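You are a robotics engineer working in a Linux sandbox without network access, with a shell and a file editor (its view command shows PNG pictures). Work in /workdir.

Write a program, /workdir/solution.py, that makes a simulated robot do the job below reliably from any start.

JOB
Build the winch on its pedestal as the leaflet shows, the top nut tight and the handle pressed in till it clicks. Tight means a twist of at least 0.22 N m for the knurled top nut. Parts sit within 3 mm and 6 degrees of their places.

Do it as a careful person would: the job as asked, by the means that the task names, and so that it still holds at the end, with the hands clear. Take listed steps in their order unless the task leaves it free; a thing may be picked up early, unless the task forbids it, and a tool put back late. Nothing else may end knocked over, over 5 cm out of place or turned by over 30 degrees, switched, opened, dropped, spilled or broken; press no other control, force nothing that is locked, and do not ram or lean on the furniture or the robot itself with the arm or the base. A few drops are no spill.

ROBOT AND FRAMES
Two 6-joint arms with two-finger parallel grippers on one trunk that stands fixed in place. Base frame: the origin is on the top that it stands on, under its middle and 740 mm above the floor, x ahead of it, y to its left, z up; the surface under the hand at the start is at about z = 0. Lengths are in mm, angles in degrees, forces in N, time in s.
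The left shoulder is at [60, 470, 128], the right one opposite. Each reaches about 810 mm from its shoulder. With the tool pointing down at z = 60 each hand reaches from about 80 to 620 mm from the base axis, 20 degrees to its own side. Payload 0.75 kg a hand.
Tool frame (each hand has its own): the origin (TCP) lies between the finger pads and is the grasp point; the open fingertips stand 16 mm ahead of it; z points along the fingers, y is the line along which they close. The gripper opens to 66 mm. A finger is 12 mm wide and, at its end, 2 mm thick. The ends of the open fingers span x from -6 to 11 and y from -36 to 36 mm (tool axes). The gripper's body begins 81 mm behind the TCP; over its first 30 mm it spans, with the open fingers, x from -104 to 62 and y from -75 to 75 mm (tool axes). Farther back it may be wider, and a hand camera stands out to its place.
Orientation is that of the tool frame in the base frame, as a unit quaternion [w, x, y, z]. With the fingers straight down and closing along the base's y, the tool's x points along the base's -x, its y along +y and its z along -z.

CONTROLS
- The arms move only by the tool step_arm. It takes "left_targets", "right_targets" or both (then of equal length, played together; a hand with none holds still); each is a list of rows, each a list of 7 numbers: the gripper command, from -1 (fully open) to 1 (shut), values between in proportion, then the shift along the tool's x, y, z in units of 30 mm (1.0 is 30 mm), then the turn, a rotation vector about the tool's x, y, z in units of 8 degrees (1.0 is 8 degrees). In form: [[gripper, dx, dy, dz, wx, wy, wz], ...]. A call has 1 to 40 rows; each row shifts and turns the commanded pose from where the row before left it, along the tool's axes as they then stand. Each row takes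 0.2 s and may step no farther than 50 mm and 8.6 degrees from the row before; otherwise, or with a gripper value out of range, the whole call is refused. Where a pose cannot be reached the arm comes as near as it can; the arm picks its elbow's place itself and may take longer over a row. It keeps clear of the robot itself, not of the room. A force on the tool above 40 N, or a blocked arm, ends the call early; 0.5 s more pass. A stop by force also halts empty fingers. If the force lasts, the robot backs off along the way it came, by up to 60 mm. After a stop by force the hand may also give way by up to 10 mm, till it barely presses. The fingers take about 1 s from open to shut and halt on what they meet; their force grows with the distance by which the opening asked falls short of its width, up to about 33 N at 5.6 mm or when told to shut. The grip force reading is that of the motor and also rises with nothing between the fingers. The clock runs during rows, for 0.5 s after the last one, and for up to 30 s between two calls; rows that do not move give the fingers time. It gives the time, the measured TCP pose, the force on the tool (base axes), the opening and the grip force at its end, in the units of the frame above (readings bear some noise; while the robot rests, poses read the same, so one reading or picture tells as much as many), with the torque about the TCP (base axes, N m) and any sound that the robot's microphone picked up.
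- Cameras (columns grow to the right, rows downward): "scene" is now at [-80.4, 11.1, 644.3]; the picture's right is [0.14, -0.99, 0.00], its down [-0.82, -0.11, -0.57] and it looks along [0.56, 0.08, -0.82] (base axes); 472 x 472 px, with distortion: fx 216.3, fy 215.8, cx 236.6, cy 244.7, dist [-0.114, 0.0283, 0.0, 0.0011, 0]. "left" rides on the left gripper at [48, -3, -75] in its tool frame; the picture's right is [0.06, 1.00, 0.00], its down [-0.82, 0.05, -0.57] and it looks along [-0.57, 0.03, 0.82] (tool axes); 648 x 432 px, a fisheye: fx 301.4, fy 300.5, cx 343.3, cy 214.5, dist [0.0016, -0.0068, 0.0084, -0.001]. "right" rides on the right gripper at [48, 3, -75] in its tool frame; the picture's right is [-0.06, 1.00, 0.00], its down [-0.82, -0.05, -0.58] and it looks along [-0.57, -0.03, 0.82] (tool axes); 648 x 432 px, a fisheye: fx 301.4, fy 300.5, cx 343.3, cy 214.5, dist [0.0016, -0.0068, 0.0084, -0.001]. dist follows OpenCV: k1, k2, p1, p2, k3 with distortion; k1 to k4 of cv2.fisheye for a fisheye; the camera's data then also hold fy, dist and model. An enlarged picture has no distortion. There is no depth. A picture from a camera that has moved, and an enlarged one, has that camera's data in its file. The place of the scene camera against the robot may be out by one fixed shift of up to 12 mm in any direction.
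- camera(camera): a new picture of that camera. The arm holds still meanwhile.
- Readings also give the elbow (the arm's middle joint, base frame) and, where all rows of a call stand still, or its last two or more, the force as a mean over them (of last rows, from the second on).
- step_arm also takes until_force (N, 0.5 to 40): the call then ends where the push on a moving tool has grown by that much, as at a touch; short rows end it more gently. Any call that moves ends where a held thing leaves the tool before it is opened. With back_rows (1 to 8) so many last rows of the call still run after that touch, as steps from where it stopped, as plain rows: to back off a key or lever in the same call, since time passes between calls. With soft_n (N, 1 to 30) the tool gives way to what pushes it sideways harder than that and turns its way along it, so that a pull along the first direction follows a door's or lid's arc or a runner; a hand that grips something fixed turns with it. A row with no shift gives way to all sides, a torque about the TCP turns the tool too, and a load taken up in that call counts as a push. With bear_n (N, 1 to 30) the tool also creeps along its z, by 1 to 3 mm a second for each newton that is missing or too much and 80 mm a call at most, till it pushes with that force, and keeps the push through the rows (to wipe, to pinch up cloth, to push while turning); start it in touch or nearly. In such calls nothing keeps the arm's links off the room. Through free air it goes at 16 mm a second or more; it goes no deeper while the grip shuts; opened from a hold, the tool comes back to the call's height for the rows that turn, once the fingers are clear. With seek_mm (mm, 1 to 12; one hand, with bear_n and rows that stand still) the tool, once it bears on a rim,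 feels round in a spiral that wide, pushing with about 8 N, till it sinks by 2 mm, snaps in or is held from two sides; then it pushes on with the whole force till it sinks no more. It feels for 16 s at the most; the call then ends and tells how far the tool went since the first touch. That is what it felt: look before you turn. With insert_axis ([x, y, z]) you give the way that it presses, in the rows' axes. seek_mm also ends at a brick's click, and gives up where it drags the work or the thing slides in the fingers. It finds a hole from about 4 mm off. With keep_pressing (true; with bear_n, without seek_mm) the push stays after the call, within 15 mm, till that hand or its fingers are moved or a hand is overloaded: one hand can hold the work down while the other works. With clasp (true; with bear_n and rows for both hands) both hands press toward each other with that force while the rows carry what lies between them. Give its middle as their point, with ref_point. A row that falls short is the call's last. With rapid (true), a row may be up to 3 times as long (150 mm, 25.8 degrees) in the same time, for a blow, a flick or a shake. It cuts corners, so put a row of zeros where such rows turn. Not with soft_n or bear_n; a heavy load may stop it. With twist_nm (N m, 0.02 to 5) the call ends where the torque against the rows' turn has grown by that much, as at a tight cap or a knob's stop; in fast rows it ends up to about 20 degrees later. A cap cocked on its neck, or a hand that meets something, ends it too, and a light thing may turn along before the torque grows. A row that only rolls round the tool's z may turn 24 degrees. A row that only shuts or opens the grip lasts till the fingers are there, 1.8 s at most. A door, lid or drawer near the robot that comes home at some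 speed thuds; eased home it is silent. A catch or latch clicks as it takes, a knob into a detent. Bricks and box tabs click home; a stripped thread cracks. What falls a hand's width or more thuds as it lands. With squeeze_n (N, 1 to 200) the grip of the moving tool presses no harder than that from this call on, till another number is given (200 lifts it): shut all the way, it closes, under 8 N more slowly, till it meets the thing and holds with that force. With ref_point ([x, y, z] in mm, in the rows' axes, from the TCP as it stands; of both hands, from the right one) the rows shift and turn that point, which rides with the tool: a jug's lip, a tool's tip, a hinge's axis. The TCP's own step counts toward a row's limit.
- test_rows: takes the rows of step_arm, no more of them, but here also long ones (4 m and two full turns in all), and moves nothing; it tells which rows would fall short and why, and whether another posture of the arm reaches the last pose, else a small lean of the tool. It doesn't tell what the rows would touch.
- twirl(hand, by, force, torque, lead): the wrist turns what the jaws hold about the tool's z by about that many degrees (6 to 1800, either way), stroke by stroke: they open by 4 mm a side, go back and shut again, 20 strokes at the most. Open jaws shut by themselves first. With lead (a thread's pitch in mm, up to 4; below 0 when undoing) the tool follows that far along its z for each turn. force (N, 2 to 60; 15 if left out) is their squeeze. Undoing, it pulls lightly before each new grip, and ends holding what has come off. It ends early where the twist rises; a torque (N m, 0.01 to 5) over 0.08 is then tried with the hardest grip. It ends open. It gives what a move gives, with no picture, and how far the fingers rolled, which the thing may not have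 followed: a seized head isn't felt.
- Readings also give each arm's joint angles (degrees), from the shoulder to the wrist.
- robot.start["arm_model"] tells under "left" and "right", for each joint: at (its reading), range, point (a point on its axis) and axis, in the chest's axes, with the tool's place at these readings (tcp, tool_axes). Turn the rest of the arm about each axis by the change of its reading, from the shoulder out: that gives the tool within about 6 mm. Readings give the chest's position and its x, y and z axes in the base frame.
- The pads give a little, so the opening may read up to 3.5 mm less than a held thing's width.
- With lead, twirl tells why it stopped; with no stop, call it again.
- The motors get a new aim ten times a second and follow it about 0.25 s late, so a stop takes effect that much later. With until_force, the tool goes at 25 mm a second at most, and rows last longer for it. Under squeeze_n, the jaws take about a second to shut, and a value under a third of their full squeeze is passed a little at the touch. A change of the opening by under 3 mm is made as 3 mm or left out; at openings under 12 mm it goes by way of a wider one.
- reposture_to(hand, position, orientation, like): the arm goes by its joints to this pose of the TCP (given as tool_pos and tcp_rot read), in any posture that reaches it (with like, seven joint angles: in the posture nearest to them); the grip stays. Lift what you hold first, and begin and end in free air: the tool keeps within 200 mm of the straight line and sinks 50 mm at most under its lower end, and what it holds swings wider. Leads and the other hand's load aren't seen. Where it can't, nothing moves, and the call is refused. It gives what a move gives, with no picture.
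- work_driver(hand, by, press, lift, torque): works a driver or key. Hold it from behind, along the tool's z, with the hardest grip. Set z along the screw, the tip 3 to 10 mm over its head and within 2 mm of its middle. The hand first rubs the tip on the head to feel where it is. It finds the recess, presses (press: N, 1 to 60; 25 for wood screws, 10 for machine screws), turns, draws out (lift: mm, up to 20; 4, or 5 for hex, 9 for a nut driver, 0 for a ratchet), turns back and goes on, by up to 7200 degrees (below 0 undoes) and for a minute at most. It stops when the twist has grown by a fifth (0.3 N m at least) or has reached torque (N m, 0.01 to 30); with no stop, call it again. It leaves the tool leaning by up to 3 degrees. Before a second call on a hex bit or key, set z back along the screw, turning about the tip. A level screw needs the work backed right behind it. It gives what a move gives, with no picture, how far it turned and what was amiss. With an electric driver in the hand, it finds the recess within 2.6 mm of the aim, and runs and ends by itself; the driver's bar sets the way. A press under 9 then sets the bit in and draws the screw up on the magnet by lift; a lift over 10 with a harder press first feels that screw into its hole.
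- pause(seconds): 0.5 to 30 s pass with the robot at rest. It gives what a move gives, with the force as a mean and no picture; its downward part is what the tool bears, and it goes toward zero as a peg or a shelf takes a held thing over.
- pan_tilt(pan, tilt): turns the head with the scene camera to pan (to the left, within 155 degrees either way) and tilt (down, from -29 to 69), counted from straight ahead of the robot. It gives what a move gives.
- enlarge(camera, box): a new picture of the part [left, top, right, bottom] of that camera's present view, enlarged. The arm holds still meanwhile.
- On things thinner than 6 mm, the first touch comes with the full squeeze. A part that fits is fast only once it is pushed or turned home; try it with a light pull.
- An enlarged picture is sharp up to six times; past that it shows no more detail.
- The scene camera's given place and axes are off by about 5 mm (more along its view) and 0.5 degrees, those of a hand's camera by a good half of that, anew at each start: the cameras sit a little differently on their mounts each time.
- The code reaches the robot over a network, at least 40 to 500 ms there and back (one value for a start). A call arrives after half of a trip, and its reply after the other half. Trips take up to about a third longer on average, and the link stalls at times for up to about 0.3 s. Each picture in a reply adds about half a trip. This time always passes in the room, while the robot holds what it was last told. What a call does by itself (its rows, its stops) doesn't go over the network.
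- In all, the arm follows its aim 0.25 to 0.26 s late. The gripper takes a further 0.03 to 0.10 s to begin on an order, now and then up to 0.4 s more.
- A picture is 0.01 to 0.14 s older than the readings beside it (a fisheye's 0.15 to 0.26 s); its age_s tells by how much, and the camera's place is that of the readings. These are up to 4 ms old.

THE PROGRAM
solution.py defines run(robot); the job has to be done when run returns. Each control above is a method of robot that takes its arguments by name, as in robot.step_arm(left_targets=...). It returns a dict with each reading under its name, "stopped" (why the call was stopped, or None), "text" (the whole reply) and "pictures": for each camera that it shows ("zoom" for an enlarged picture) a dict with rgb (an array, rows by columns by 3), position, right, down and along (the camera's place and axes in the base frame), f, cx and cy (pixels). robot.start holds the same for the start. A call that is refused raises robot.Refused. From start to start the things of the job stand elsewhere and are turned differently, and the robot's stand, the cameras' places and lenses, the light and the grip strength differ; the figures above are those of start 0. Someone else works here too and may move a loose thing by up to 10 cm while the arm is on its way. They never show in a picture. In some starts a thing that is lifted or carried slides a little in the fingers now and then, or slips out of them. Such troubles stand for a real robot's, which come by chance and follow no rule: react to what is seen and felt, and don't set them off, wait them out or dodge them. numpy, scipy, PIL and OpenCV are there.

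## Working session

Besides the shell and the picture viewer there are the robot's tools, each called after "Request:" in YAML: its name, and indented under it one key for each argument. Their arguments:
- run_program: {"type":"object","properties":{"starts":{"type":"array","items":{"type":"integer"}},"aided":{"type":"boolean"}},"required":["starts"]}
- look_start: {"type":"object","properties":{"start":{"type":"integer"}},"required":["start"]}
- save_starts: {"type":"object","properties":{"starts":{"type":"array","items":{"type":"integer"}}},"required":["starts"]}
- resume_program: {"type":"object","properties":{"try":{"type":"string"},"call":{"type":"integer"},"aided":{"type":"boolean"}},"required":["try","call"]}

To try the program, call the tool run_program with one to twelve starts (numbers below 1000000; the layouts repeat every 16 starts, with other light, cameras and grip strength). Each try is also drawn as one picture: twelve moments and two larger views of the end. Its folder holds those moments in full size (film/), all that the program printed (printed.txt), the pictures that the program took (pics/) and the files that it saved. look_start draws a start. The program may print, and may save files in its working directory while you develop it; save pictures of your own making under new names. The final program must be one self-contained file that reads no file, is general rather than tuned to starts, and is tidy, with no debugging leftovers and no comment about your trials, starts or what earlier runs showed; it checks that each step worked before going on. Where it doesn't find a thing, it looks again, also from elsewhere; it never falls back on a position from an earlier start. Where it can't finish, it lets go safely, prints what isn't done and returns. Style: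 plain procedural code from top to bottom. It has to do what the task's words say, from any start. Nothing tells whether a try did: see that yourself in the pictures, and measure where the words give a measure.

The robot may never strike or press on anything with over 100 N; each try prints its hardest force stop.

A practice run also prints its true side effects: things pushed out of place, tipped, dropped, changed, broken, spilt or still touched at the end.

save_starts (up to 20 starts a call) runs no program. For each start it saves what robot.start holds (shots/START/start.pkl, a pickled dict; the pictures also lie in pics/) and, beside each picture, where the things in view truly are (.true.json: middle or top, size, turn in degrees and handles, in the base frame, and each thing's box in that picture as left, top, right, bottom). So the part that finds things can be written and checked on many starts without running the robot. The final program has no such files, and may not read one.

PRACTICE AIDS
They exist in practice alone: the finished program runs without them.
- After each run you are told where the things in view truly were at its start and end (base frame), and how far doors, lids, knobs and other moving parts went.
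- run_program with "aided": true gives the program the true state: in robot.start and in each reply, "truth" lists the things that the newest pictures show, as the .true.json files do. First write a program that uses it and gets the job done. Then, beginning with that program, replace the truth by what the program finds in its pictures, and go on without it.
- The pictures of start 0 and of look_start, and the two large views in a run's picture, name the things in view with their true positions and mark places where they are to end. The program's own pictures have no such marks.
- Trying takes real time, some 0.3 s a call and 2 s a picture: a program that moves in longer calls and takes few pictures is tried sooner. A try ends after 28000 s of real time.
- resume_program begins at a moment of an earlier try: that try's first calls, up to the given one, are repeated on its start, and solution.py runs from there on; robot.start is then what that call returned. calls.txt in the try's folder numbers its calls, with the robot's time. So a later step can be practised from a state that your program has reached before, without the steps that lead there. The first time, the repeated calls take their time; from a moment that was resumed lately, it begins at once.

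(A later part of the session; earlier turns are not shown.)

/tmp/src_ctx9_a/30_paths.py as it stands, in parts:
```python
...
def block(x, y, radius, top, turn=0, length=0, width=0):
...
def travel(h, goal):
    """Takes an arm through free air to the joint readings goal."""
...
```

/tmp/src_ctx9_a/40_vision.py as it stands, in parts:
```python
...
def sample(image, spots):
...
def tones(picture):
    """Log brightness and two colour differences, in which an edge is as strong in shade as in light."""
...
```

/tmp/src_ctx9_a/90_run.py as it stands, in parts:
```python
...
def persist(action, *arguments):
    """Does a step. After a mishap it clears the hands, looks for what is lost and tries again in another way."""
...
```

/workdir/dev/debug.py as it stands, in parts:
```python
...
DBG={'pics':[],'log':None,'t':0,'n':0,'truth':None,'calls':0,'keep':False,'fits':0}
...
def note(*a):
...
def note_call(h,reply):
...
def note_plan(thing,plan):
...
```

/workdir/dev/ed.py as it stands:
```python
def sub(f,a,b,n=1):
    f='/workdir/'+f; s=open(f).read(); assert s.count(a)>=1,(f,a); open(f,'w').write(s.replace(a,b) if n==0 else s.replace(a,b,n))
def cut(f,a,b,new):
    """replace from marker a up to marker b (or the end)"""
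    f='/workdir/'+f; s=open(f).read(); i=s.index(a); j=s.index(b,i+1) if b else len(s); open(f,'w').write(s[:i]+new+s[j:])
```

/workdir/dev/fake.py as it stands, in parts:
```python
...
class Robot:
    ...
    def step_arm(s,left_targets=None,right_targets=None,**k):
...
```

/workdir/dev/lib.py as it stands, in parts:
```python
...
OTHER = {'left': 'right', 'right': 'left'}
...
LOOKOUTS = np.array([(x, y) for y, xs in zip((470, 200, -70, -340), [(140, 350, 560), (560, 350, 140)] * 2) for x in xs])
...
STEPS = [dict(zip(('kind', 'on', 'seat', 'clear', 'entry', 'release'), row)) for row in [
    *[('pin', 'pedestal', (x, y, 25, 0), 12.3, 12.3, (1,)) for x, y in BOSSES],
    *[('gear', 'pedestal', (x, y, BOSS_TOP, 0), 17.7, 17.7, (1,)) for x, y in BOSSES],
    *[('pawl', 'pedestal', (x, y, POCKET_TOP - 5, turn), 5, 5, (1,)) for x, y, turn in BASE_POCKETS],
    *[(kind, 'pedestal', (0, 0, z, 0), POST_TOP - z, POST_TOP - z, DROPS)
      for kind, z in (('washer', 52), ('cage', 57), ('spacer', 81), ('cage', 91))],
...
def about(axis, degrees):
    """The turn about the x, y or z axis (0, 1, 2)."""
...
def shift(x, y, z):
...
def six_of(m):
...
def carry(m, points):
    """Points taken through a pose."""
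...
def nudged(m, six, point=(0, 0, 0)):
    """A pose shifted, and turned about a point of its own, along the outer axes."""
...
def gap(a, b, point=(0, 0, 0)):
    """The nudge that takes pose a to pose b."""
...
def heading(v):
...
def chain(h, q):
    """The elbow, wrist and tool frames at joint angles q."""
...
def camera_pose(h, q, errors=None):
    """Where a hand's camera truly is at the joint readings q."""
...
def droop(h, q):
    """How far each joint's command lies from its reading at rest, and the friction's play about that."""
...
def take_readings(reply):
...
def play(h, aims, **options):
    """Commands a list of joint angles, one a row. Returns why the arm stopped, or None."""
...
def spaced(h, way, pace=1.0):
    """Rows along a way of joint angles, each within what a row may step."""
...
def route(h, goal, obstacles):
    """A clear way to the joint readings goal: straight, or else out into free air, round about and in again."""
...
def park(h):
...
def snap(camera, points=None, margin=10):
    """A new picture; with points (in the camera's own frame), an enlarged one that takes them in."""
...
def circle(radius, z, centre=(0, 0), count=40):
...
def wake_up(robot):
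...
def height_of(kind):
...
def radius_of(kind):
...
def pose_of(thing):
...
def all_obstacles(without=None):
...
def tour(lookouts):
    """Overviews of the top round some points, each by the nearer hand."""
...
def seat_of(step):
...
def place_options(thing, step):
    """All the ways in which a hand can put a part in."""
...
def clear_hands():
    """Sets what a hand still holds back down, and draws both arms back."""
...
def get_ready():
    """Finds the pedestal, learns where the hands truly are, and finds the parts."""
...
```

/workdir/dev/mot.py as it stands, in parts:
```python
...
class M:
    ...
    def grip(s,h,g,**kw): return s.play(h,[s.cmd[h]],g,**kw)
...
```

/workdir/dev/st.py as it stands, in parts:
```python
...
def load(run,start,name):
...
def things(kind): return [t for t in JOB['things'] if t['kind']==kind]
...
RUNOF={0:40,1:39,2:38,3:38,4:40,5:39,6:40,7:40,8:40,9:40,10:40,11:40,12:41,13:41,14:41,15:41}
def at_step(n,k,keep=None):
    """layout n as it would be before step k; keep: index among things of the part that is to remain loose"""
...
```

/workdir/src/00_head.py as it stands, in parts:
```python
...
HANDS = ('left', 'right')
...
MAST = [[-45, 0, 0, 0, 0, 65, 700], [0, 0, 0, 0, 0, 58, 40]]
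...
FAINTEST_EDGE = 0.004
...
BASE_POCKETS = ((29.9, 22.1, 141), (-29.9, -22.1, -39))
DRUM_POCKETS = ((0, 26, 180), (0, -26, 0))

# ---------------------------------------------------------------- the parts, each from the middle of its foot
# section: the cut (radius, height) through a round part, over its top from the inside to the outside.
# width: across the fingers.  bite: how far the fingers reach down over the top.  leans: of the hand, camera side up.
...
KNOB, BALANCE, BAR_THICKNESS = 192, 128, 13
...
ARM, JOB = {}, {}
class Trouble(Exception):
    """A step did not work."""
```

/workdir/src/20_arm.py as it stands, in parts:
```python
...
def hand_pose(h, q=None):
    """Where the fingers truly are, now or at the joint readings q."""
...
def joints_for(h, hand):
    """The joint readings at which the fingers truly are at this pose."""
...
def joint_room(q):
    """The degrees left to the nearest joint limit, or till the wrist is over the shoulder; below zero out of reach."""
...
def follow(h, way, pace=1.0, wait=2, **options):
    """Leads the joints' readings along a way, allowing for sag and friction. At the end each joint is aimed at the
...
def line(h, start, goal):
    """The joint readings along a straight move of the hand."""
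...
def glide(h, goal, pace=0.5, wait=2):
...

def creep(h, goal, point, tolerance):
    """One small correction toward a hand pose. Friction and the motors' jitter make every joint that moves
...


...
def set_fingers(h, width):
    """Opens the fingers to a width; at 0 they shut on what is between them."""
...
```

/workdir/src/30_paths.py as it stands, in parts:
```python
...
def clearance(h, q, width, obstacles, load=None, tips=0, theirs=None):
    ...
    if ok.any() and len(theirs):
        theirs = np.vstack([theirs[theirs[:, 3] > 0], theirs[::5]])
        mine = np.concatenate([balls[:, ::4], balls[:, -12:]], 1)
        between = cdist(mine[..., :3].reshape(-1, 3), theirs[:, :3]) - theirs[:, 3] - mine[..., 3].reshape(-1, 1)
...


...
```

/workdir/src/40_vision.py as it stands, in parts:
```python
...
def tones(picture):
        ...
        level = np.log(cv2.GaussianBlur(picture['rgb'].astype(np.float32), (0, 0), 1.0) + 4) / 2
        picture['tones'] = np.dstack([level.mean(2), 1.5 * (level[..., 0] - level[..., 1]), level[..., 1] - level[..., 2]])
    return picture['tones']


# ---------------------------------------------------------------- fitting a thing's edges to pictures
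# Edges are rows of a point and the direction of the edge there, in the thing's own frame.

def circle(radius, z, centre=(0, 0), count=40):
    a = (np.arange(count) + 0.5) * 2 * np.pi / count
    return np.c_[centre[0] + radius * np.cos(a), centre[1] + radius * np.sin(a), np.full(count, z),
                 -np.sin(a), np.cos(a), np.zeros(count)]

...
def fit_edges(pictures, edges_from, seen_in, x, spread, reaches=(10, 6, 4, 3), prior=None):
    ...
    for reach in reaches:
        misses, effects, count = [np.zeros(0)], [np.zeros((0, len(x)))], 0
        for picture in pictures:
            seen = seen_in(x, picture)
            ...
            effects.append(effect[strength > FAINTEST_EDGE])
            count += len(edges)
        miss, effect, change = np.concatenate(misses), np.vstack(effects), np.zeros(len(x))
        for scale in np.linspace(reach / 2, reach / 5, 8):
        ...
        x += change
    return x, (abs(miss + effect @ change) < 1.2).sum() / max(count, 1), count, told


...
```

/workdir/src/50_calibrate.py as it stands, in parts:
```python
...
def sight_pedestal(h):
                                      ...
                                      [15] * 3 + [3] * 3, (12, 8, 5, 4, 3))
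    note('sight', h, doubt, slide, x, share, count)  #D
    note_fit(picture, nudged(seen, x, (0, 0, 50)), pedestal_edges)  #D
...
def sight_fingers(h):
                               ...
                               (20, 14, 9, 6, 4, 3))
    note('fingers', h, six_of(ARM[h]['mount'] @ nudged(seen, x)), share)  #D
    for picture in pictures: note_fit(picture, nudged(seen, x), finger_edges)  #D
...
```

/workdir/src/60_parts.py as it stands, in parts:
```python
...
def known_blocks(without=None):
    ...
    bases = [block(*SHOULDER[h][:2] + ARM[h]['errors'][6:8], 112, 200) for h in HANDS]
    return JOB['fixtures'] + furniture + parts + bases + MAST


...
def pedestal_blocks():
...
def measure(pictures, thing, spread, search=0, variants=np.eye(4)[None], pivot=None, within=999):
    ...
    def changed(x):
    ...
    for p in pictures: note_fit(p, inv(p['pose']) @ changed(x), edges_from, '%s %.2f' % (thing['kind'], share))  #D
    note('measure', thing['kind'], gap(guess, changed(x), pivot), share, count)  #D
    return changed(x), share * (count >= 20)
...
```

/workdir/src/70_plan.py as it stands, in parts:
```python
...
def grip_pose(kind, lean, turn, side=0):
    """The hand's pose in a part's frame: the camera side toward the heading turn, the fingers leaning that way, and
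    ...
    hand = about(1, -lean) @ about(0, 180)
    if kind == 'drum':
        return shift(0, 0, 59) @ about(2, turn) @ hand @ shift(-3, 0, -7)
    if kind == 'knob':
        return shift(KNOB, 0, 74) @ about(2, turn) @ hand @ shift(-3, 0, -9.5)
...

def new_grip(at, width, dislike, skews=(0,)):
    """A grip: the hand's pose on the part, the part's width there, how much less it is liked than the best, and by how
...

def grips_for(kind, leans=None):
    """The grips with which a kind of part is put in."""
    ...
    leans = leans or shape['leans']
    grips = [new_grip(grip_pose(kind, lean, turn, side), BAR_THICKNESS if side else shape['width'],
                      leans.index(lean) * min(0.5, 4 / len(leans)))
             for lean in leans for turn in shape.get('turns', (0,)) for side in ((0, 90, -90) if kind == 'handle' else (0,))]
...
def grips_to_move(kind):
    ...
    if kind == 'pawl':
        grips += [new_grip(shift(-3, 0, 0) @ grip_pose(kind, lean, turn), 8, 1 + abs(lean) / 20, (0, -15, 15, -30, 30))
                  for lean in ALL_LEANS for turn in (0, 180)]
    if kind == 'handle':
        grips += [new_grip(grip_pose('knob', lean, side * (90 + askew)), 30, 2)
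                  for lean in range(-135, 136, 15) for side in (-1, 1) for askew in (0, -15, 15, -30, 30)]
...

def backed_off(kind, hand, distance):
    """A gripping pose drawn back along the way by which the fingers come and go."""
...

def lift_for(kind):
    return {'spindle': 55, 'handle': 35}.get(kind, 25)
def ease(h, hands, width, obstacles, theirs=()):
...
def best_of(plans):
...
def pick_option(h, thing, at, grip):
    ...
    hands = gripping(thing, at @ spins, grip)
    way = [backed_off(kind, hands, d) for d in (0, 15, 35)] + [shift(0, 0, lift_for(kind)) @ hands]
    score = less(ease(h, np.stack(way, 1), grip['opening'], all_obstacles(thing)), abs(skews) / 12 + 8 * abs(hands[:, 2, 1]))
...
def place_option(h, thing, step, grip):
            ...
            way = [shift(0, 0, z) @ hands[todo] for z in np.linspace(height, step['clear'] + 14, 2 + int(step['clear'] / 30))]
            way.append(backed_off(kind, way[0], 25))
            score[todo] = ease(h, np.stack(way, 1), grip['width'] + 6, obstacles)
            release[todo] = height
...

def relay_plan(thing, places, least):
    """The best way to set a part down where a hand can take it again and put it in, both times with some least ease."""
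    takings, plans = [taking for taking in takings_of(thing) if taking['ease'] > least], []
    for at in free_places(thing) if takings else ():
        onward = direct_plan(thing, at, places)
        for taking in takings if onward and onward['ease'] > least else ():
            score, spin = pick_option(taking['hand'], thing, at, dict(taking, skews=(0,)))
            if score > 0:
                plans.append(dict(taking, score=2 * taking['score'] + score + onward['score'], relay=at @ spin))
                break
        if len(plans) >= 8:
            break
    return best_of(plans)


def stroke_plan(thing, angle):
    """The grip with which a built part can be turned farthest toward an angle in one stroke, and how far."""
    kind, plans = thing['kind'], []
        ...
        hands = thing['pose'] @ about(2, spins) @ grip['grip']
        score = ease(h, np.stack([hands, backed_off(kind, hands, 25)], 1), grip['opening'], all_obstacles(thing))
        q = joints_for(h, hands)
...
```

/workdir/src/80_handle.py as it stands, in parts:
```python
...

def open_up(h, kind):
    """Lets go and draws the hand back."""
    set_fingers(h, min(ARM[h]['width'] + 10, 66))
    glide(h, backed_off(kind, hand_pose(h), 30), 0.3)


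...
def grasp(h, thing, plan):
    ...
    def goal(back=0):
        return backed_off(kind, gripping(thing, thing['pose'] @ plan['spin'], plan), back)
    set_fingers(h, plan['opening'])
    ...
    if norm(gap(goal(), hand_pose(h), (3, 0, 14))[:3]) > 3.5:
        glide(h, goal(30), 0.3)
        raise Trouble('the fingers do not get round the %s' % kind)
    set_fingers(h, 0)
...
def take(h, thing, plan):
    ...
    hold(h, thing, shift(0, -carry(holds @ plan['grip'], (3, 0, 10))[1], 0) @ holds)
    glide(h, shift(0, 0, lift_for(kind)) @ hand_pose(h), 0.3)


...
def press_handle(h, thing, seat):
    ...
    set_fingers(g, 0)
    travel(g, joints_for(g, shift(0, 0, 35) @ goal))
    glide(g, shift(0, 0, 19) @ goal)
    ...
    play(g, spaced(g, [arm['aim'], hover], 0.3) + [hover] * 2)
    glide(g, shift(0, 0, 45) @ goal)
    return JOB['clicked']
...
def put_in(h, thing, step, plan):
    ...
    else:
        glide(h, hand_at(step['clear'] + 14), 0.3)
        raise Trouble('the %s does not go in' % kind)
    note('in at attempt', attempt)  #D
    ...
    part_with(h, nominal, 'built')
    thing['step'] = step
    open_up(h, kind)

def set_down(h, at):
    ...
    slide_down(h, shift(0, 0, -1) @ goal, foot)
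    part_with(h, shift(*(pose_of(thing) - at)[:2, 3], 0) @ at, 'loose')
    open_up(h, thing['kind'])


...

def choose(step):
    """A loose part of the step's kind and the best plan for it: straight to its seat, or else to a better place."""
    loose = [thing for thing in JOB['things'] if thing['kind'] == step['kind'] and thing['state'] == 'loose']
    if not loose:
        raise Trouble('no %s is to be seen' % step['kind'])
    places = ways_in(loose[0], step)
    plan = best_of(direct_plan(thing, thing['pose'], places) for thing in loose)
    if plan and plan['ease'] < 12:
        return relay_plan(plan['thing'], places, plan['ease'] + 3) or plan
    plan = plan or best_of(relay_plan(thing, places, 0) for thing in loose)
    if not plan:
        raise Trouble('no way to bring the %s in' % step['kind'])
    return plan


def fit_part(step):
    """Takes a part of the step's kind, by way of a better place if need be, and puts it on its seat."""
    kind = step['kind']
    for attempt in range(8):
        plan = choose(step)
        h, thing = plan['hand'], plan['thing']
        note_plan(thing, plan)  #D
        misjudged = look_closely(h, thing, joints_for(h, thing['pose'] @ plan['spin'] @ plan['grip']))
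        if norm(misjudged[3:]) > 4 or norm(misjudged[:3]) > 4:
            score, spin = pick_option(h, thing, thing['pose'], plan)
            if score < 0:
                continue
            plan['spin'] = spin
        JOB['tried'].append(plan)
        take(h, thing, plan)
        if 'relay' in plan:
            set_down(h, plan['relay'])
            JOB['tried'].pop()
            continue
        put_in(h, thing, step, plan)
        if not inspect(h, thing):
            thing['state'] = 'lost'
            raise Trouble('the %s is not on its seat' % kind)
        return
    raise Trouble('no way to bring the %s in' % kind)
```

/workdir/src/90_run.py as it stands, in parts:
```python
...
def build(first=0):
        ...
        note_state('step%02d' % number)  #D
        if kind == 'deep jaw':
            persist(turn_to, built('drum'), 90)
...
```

```bash
cd /workdir; cp -r src /tmp/src_ctx10_a; python - <<'E'
import sys; sys.path.insert(0,'dev')
from ed import *
# grain
sub('src/40_vision.py','''        picture['tones'] = np.dstack([level.mean(2), 1.5 * (level[..., 0] - level[..., 1]), level[..., 1] - level[..., 2]])
    return picture['tones']
''','''        picture['tones'] = np.dstack([level.mean(2), 1.5 * (level[..., 0] - level[..., 1]), level[..., 1] - level[..., 2]])
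    return picture['tones']


def grain(picture):
    """How strong an edge the picture's grain alone may make at each pixel."""
    if 'grain' not in picture:
        rough = np.uint8(np.minimum(4000 * norm(cv2.Laplacian(tones(picture), -1), axis=2), 255))
        picture['grain'] = np.float32(cv2.medianBlur(rough, 31) * 1.15 / 4000)
    return picture['grain']
''')
sub('src/40_vision.py','''        misses, effects, count = [np.zeros(0)], [np.zeros((0, len(x)))], 0
''','''        misses, effects, firm, count = [np.zeros(0)], [np.zeros((0, len(x)))], [np.zeros(0, bool)], 0
''')
sub('src/40_vision.py','''            count += len(edges)
''','''            firm.append((strength > sample(grain(picture), spots[None])[0])[strength > FAINTEST_EDGE])
            count += len(edges)
''')
sub('src/40_vision.py','''    return x, (abs(miss + effect @ change) < 1.2).sum() / max(count, 1), count, told
''','''    DBG['firm'] = ((abs(miss + effect @ change) < 1.2) & np.concatenate(firm)).sum() / max(count, 1)  #D
    return x, (abs(miss + effect @ change) < 1.2).sum() / max(count, 1), count, told
''')
sub('src/60_parts.py','''gap(guess, changed(x), pivot), share, count)  #D''','''gap(guess, changed(x), pivot), share, count, 'firm', DBG['firm'], sys._getframe(1).f_code.co_name, sys._getframe(2).f_code.co_name, sys._getframe(3).f_code.co_name)  #D''')
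sub('src/50_calibrate.py','''slide, x, share, count)  #D''','''slide, x, share, count, 'firm', DBG['firm'])  #D''')
sub('src/50_calibrate.py','''nudged(seen, x)), share)  #D''','''nudged(seen, x)), share, 'firm', DBG['firm'])  #D''')
sub('src/55_pedestal.py','''share, count)  #D''','''share, count, 'firm', DBG['firm'])  #D''')
# arms
sub('src/30_paths.py','theirs[::5]','theirs[::3]')
sub('src/30_paths.py','balls[:, ::4]','balls[:, ::3]')
sub('src/60_parts.py','''    return JOB['fixtures'] + furniture + parts + bases + MAST
''','''    mast = np.array(MAST, float)
    mast[:, :2] += np.mean([ARM[h]['errors'][6:8] for h in HANDS], 0)
    return JOB['fixtures'] + furniture + parts + bases + mast.tolist()
''')
# retreats
sub('src/20_arm.py','''def creep(h''','''def withdraw(h, goal):
    """Draws the hand back toward a pose, as far as the arm reaches."""
    way = line(h, hand_pose(h), goal)
    way = way[:np.r_[joint_room(way) < -3, True].argmax()]
    if len(way):
        follow(h, way, 0.3)


def creep(h''')
sub('src/80_handle.py','''def open_up(h, kind):
    """Lets go and draws the hand back."""
    set_fingers(h, min(ARM[h]['width'] + 10, 66))
    glide(h, backed_off(kind, hand_pose(h), 30), 0.3)
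''','''def open_up(h, plan):
    """Lets go and draws the hand back."""
    set_fingers(h, min(ARM[h]['width'] + plan['give'], 66))
    withdraw(h, backed_off(plan, hand_pose(h), 30))
''')
sub('src/80_handle.py','''return backed_off(kind, gripping(''','''return backed_off(plan, gripping(''')
sub('src/80_handle.py','''        glide(h, goal(30), 0.3)
''','''        withdraw(h, goal(30))
''')
sub('src/80_handle.py','''        open_up(h, kind)
        raise Trouble('the fingers did''','''        open_up(h, plan)
        raise Trouble('the fingers did''')
sub('src/80_handle.py','''    glide(h, shift(0, 0, lift_for(kind)) @ hand_pose(h), 0.3)
''','''    ARM[h]['plan'] = plan
    withdraw(h, shift(0, 0, lift_for(kind)) @ hand_pose(h))
''')
sub('src/80_handle.py','''    travel(g, joints_for(g, shift(0, 0, 35) @ goal))''','''    travel(g, joints_for(g, shift(0, 0, 30) @ goal))''')
sub('src/80_handle.py','''    glide(g, shift(0, 0, 45) @ goal)''','''    withdraw(g, shift(0, 0, 45) @ goal)''')
sub('src/80_handle.py','''        glide(h, hand_at(step['clear'] + 14), 0.3)
        raise''','''        withdraw(h, hand_at(step['clear'] + 14))
        raise''')
sub('src/80_handle.py','''    thing['step'] = step
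    open_up(h, kind)''','''    thing['step'] = step
    open_up(h, plan)''')
sub('src/80_handle.py','''0) @ at, 'loose')
    open_up(h, thing['kind'])''','''0) @ at, 'loose')
    open_up(h, arm['plan'])''')
sub('src/80_handle.py','''    open_up(h, thing['kind'])
    return h, turned''','''    open_up(h, plan)
    return h, turned''')
cut('src/70_plan.py','def new_grip(','def grips_for(','''def new_grip(kind, at, width, dislike, skews=(0,), draw=None):
    """A grip: the hand's pose on the part, the part's width there, how much less it is liked than the best, and by how
    much the part may lie askew to it, for the shutting fingers to turn. The fingers give so much when they let go, and
    come and go from above, or else along themselves, draw times as far."""
    return dict(grip=at, width=width, opening=min(width + 11 + max(skews) / 6, 66), dislike=dislike, skews=skews,
                give=30 if kind == 'handle' else 10, draw=draw or {'drum': 1.5, 'handle': 1}.get(kind))


''')
sub('src/70_plan.py','''    grips = [new_grip(grip_pose(kind, lean, turn, side), BAR_THICKNESS if side else shape['width'],
                      leans.index(lean) * min(0.5, 4 / len(leans)))''','''    grips = [new_grip(kind, grip_pose(kind, lean, turn, side), BAR_THICKNESS if side else shape['width'],
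                      leans.index(lean) * min(0.5, 4 / len(leans)), draw=(kind == 'handle') / np.cos(np.radians(lean)))''')
sub('src/70_plan.py','''new_grip(shift(-3, 0, 0) @''','''new_grip(kind, shift(-3, 0, 0) @''')
sub('src/70_plan.py','''new_grip(grip_pose('knob',''','''new_grip(kind, grip_pose('knob',''')
cut('src/70_plan.py','def backed_off(','def lift_for(','''def backed_off(grip, hand, distance):
    """A gripping pose drawn back along the way by which the fingers come and go."""
    return hand @ shift(0, 0, -distance * grip['draw']) if grip['draw'] else shift(0, 0, distance) @ hand


''')
sub('src/70_plan.py','backed_off(kind, hands, d)','backed_off(grip, hands, d)')
sub('src/70_plan.py','backed_off(kind, way[0], 25)','backed_off(grip, way[0], 30)')
sub('src/70_plan.py','backed_off(kind, hands, 25)','backed_off(grip, hands, 30)')
sub('src/70_plan.py',"grip['width'] + 6, obstacles)","grip['width'] + grip['give'] - 4, obstacles)")
# look ahead
cut('src/70_plan.py','def relay_plan(','def stroke_plan(','''def relay_plan(thing, places, least):
    """The best way to set a part down in the open, where a hand can take it again and bring it to one of some places,
    if any are given; both times with some least ease."""
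    takings, plans = [taking for taking in takings_of(thing) if taking['ease'] > least], []
    for at in free_places(thing) if takings else ():
        onward = direct_plan(thing, at, places) if places else dict(score=0, ease=99)
        for taking in takings if onward and onward['ease'] > least else ():
            score, spin = pick_option(taking['hand'], thing, at, dict(taking, skews=(0,)))
            if score > 0:
                plans.append(dict(taking, score=2 * taking['score'] + score + onward['score'], relay=at @ spin))
                break
        if len(plans) >= 8:
            break
    return best_of(plans)


''')
cut('src/80_handle.py','def choose(',None,'''def choose(step):
    """A loose part of the step's kind and the best plan for it: straight to its seat, or else to a better place."""
    loose = [thing for thing in JOB['things'] if thing['kind'] == step['kind'] and thing['state'] == 'loose']
    if not loose:
        raise Trouble('no %s is to be seen' % step['kind'])
    places = ways_in(loose[0], step)
    if not places:
        raise Trouble('no hand can reach the seat of the %s' % step['kind'])
    plan = best_of(direct_plan(thing, thing['pose'], places) for thing in loose)
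    if plan and plan['ease'] < 12:
        return relay_plan(plan['thing'], places, plan['ease'] + 3) or plan
    plan = plan or best_of(relay_plan(thing, places, 0) for thing in loose)
    if not plan:
        raise Trouble('no hand can take the %s' % step['kind'])
    return plan


def fetch(plan):
    """Has a close look at a part, takes it, and sets it down again if the plan is to. Tells whether it is in the hand."""
    h, thing = plan['hand'], plan['thing']
    note_plan(thing, plan)  #D
    misjudged = look_closely(h, thing, joints_for(h, thing['pose'] @ plan['spin'] @ plan['grip']))
    if norm(misjudged[3:]) > 4 or norm(misjudged[:3]) > 4:
        score, plan['spin'] = pick_option(h, thing, thing['pose'], plan)
        if score < 0:
            return False
    JOB['tried'].append(plan)
    take(h, thing, plan)
    if 'relay' in plan:
        set_down(h, plan['relay'])
        JOB['tried'].pop()
    return thing['state'] == 'held'


def make_way():
    """Moves the parts that the growing winch would shut in out into the open while they can still be taken."""
    centre = JOB['pedestal'][:2, 3]
    for thing in JOB['things']:
        if thing['state'] == 'loose' and thing['kind'] != 'drum' and norm(thing['pose'][:2, 3] - centre) < 200:
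            JOB['fixtures'] = pedestal_blocks() + [block(*centre, radius, top) for radius, top in WINCH]
            best = max([taking['ease'] for taking in takings_of(thing)], default=0)
            JOB['fixtures'] = pedestal_blocks()
            plan = best < 8 and relay_plan(thing, None, best + 3 * (best > 0))
            if plan:
                fetch(plan)


def fit_part(step):
    """Takes a part of the step's kind, by way of a better place if need be, and puts it on its seat."""
    for attempt in range(8):
        plan = choose(step)
        if fetch(plan):
            put_in(plan['hand'], plan['thing'], step, plan)
            if inspect(plan['hand'], plan['thing']):
                return
            plan['thing']['state'] = 'lost'
            raise Trouble('the %s is not on its seat' % step['kind'])
    raise Trouble('the %s cannot be brought in' % step['kind'])
''')
sub('src/00_head.py','''DRUM_POCKETS = ((0, 26, 180), (0, -26, 0))
''','''DRUM_POCKETS = ((0, 26, 180), (0, -26, 0))
# The room (radius, top) that the finished winch takes up.
WINCH = ((60, 62), (42, 158), (25, 190))
''')
sub('src/90_run.py','''        if kind == 'deep jaw':''','''        if kind == 'drum':
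            persist(make_way)
        if kind == 'deep jaw':''')
E
python build.py; cat > /tmp/a.py <<'E'
exec(open('/workdir/dev/st.py').read())
lib.fetch=lambda plan: print('   relay',plan['thing']['kind'],plan['thing']['pose'][:2,3].round(),plan['hand'],round(plan['ease'],1))
for n in range(16):
    at_step(n,10)
    # the two pawls nearest the pedestal stay loose
    P=things('pawl'); load(RUNOF[n],n,'step00'); poses=sorted([t['pose'] for t in things('pawl')],key=lambda m:norm(m[:2,3]-JOB['pedestal'][:2,3]))
    at_step(n,10)
    for t,m in zip([t for t in things('pawl') if t['state']=='loose'],poses): t['pose']=m
    t0=time.time(); make_way(); print(n,round(time.time()-t0,1))
E
python /tmp/a.py
```

```text
2239 lines
0 3.5
1 4.9
2 4.8
3 2.9
4 4.0
5 5.8
6 5.7
7 3.6
8 4.6
9 3.2
10 1.3
11 8.8
12 3.0
13 5.3
14 1.5
15 2.7
```

```bash
cd /workdir; cat > /tmp/a.py <<'E'
exec(open('/workdir/dev/st.py').read())
for run,n,name in ((39,5,'step00'),(42,21,'step00'),(42,21,'step10'),(42,21,'trouble1416')):
    load(run,n,name); JOB['tried']=[]; c=JOB['pedestal'][:2,3]
    th=min([t for t in things('pawl') if t['state']=='loose'],key=lambda t:norm(t['pose'][:2,3]-c))
    a=max([t['ease'] for t in takings_of(th)],default=0)
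    JOB['fixtures'] = pedestal_blocks() + [block(*c, radius, top) for radius, top in WINCH]
    print(run,n,name,th['pose'][:2,3]-c,heading(th['pose'][:,0]).round(),a,[(t['hand'],t['width'],round(t['ease'],1)) for t in takings_of(th)][:4],[(t['kind'],(t['pose'][:2,3]-c).round()) for t in things('gear')+things('spindle')],JOB['furniture']['rack'][:2,3]-c)
E
python /tmp/a.py
```

```text
39 5 step00 [101.23 -66.47] -30.0 9.183325576495468 [('right', 8, np.float64(6.5))] [('gear', array([147., -52.])), ('gear', array([  27., -248.])), ('spindle', array([ 115., -147.]))] [ 115.23 -146.75]
42 21 step00 [ 97.02 -66.6 ] -30.0 7.336709692303945 [] [('gear', array([147., -53.])), ('gear', array([  28., -248.])), ('spindle', array([ 115., -145.]))] [ 113.94 -146.6 ]
42 21 step10 [ 97.02 -66.6 ] -30.0 7.336709692303945 [] [('gear', array([ 0., 35.])), ('gear', array([ -0., -35.])), ('spindle', array([ 115., -145.]))] [ 113.94 -146.6 ]
42 21 trouble1416 [ 97.02 -66.6 ] -30.0 0 [] [('gear', array([ 0., 35.])), ('gear', array([ -0., -35.])), ('spindle', array([ 115., -145.]))] [ 113.94 -146.6 ]
```

```bash
cd /workdir; python - <<'E'
import sys; sys.path.insert(0,'dev')
from ed import *
sub('src/80_handle.py',"relay_plan(thing, None, best + 3 * (best > 0))","relay_plan(thing, None, best)")
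E
cat > t/drop.py <<'E'
NAMES={'gear pin':'pin','drum washer':'washer','roller cage':'cage','stripper ring':'ring','feeder arm':'feeder','knurled top nut':'nut','lock-in handle':'handle'}
def let_fall(h,thing,goal,rng,early=0.3):
    """practice only: the fingers open somewhere on the way"""
    arm=ARM[h]
    if rng.random()<early:
        way=list(line(h,hand_pose(h),shift(0,0,6)@hand_pose(h))); k=0; aims=[arm['aim']]*2
    else:
        way=route(h,goal,all_obstacles()); aims=spaced(h,[arm['aim']]+[q+droop(h,q)[0] for q in way],0.7)
        aims=aims+aims[-1:]*3; k=int(rng.integers(1,len(aims)-1))
        while k>36: play(h,aims[:20]); aims=aims[20:]; k-=20
    part=[arm['aim']]+aims[:k+2]; tools=chain(h,part)[2]
    steps=[six_of(inv(a)@b)/[30,30,30,8,8,8] for a,b in zip(tools,tools[1:])]
    grip=float(np.clip(1-(arm['width']+7)/33,-1,1))
    reply=JOB['robot'].step_arm(**{h+'_targets':[[1.0 if i<k else grip]+s.tolist() for i,s in enumerate(steps)]})
    arm['aim'],arm['grip']=part[-1],grip; take_readings(reply); note_call(h,reply)
    if reply['stopped']: arm['aim'],arm['adrift']=arm['q']+droop(h,arm['q'])[0],True
    at=pose_of(thing); note('DROPPED',thing['kind'],at[:3,3]-JOB['pedestal'][:3,3],k)
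    part_with(h,at,'lost'); return at
E
cat > t/m_drop.py <<'E'
def slim(p): return {k:v for k,v in p.items() if k in('rgb','fingers','camera','pose','f','cx','cy','fy','q','width','dist','model','n')}
def run(robot):
    global note_picture
    wake_up(robot); JOB['done']=0
    seed=int(abs(sum(robot.start['left_tool_pos']))*10); rng=np.random.default_rng(seed)
    off=None; seen=[]; old=note_picture
    def note_picture(p,reply):
        old(p,reply); seen.extend(reply.get('truth') or [])
    get_ready()
    w=[t for t in robot.start['truth'] if t['name']=='drum washer']
    K=11 if seed%2 else 0
    try:
        for number,step in enumerate(STEPS[:K]):
            if step['kind']=='drum': persist(make_way)
            persist(fit_part,step)
    except Trouble as e:
        K=number
    order=list(range(K,20)); order.sort(key=lambda i:STEPS[i]['kind']=='drum')
    done=0
    for number in order:
        step=STEPS[number]; kind=step['kind']; JOB['tried']=[]
        try:
            loose=[t for t in JOB['things'] if t['kind']==kind and t['state']=='loose']
            if step['on']=='drum' and K<11: step=STEPS[4]
            places=place_options(loose[0],step) if loose else []
            plan=best_of(direct_plan(t,t['pose'],places) for t in loose)
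            if not plan: plan=best_of(k for t in loose for k in takings_of(t)[:1])
            if not plan: continue
            h,thing=plan['hand'],plan['thing']
            if not fetch(plan): continue
            goal=joints_for(h,shift(0,0,step['clear']+14)@seat_of(step)@about(2,plan.get('seat_spin',0))@inv(ARM[h]['holds']))
            if 'seat_spin' not in plan or joint_room(goal)<0: goal=joints_for(h,shift(0,0,120)@hand_pose(h))
            if joint_room(goal)<0: goal=ARM[h]['q']
            at=let_fall(h,thing,goal,rng,0.15)
            clear_hands(); seen.clear()
            views=tour([at[:2,3]+a for a in ((0,0),(70,70),(-70,-70))])
            def mine():
                others=[carry(t['pose'],(0,0,height_of(kind)/2)) for t in JOB['things'] if t['kind']==kind and t is not thing]
                c=[t for t in seen if NAMES.get(t['name'],t['name'])==kind]
                c=[t for t in c if all(norm((np.array(t['centre'])-o)[:2])>21 for o in others)]
                return c[-1] if c else None
            if not mine(): views+=tour(LOOKOUTS)
            T=mine(); close=[]
            if T:
                c=np.array(T['centre'],float); g='left' if c[1]>0 else 'right'; long=kind=='handle'
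                try:
                    for k in range(3):
                        park(OTHER[g]); face(g,c,(260,320) if long else (150,190),unlike=[p['pose'][:3,3] for p in close])
                        r=(130 if long else max(radius_of(kind),height_of(kind)/2)+30)
                        close.append(snap(g,carry(inv(camera_pose(g,ARM[g]['q'])),np.vstack([circle(r,z,c[:2],12)[:,:3] for z in (c[2]-15,c[2]+15)])),0))
                except Trouble as e: note('no look',str(e))
                T=mine()
            note('FELL',kind,T and (np.array(T['centre'])-JOB['pedestal'][:3,3],T['tilt'],T['yaw'],T['foot_top_z']))
            pickle.dump(dict(ARM={h:dict(a,reply=None) for h,a in ARM.items()},JOB={k:v for k,v in JOB.items() if k!='robot'},index=[t is thing for t in JOB['things']].index(True),
                             truth=T,views=[slim(v) for v in views],close=[slim(p) for p in close],step=number),open('drop%02d.pkl'%number,'wb'))
            thing['state']='gone'; done+=1
            if T:
                thing['pose']=shift(*T['centre'][:2],0)
                r=110 if kind=='handle' else max(radius_of(kind),height_of(kind)/2)+5+20*(kind=='feeder')
                if T['foot_top_z'][1]<100 or kind in('handle','drum'): JOB['fixtures'].append(block(*T['centre'][:2],r,T['foot_top_z'][1]+3))
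        except (Trouble,robot.Refused) as e:
            note('TROUBLE',str(e))
            try: clear_hands()
            except Trouble: break
            for t in JOB['things']:
                if t['state']=='lost': t['state']='gone'
    print('K',K,'drops',done)
E
python build.py t/drop.py t/m_drop.py
```

```text
2326 lines
```

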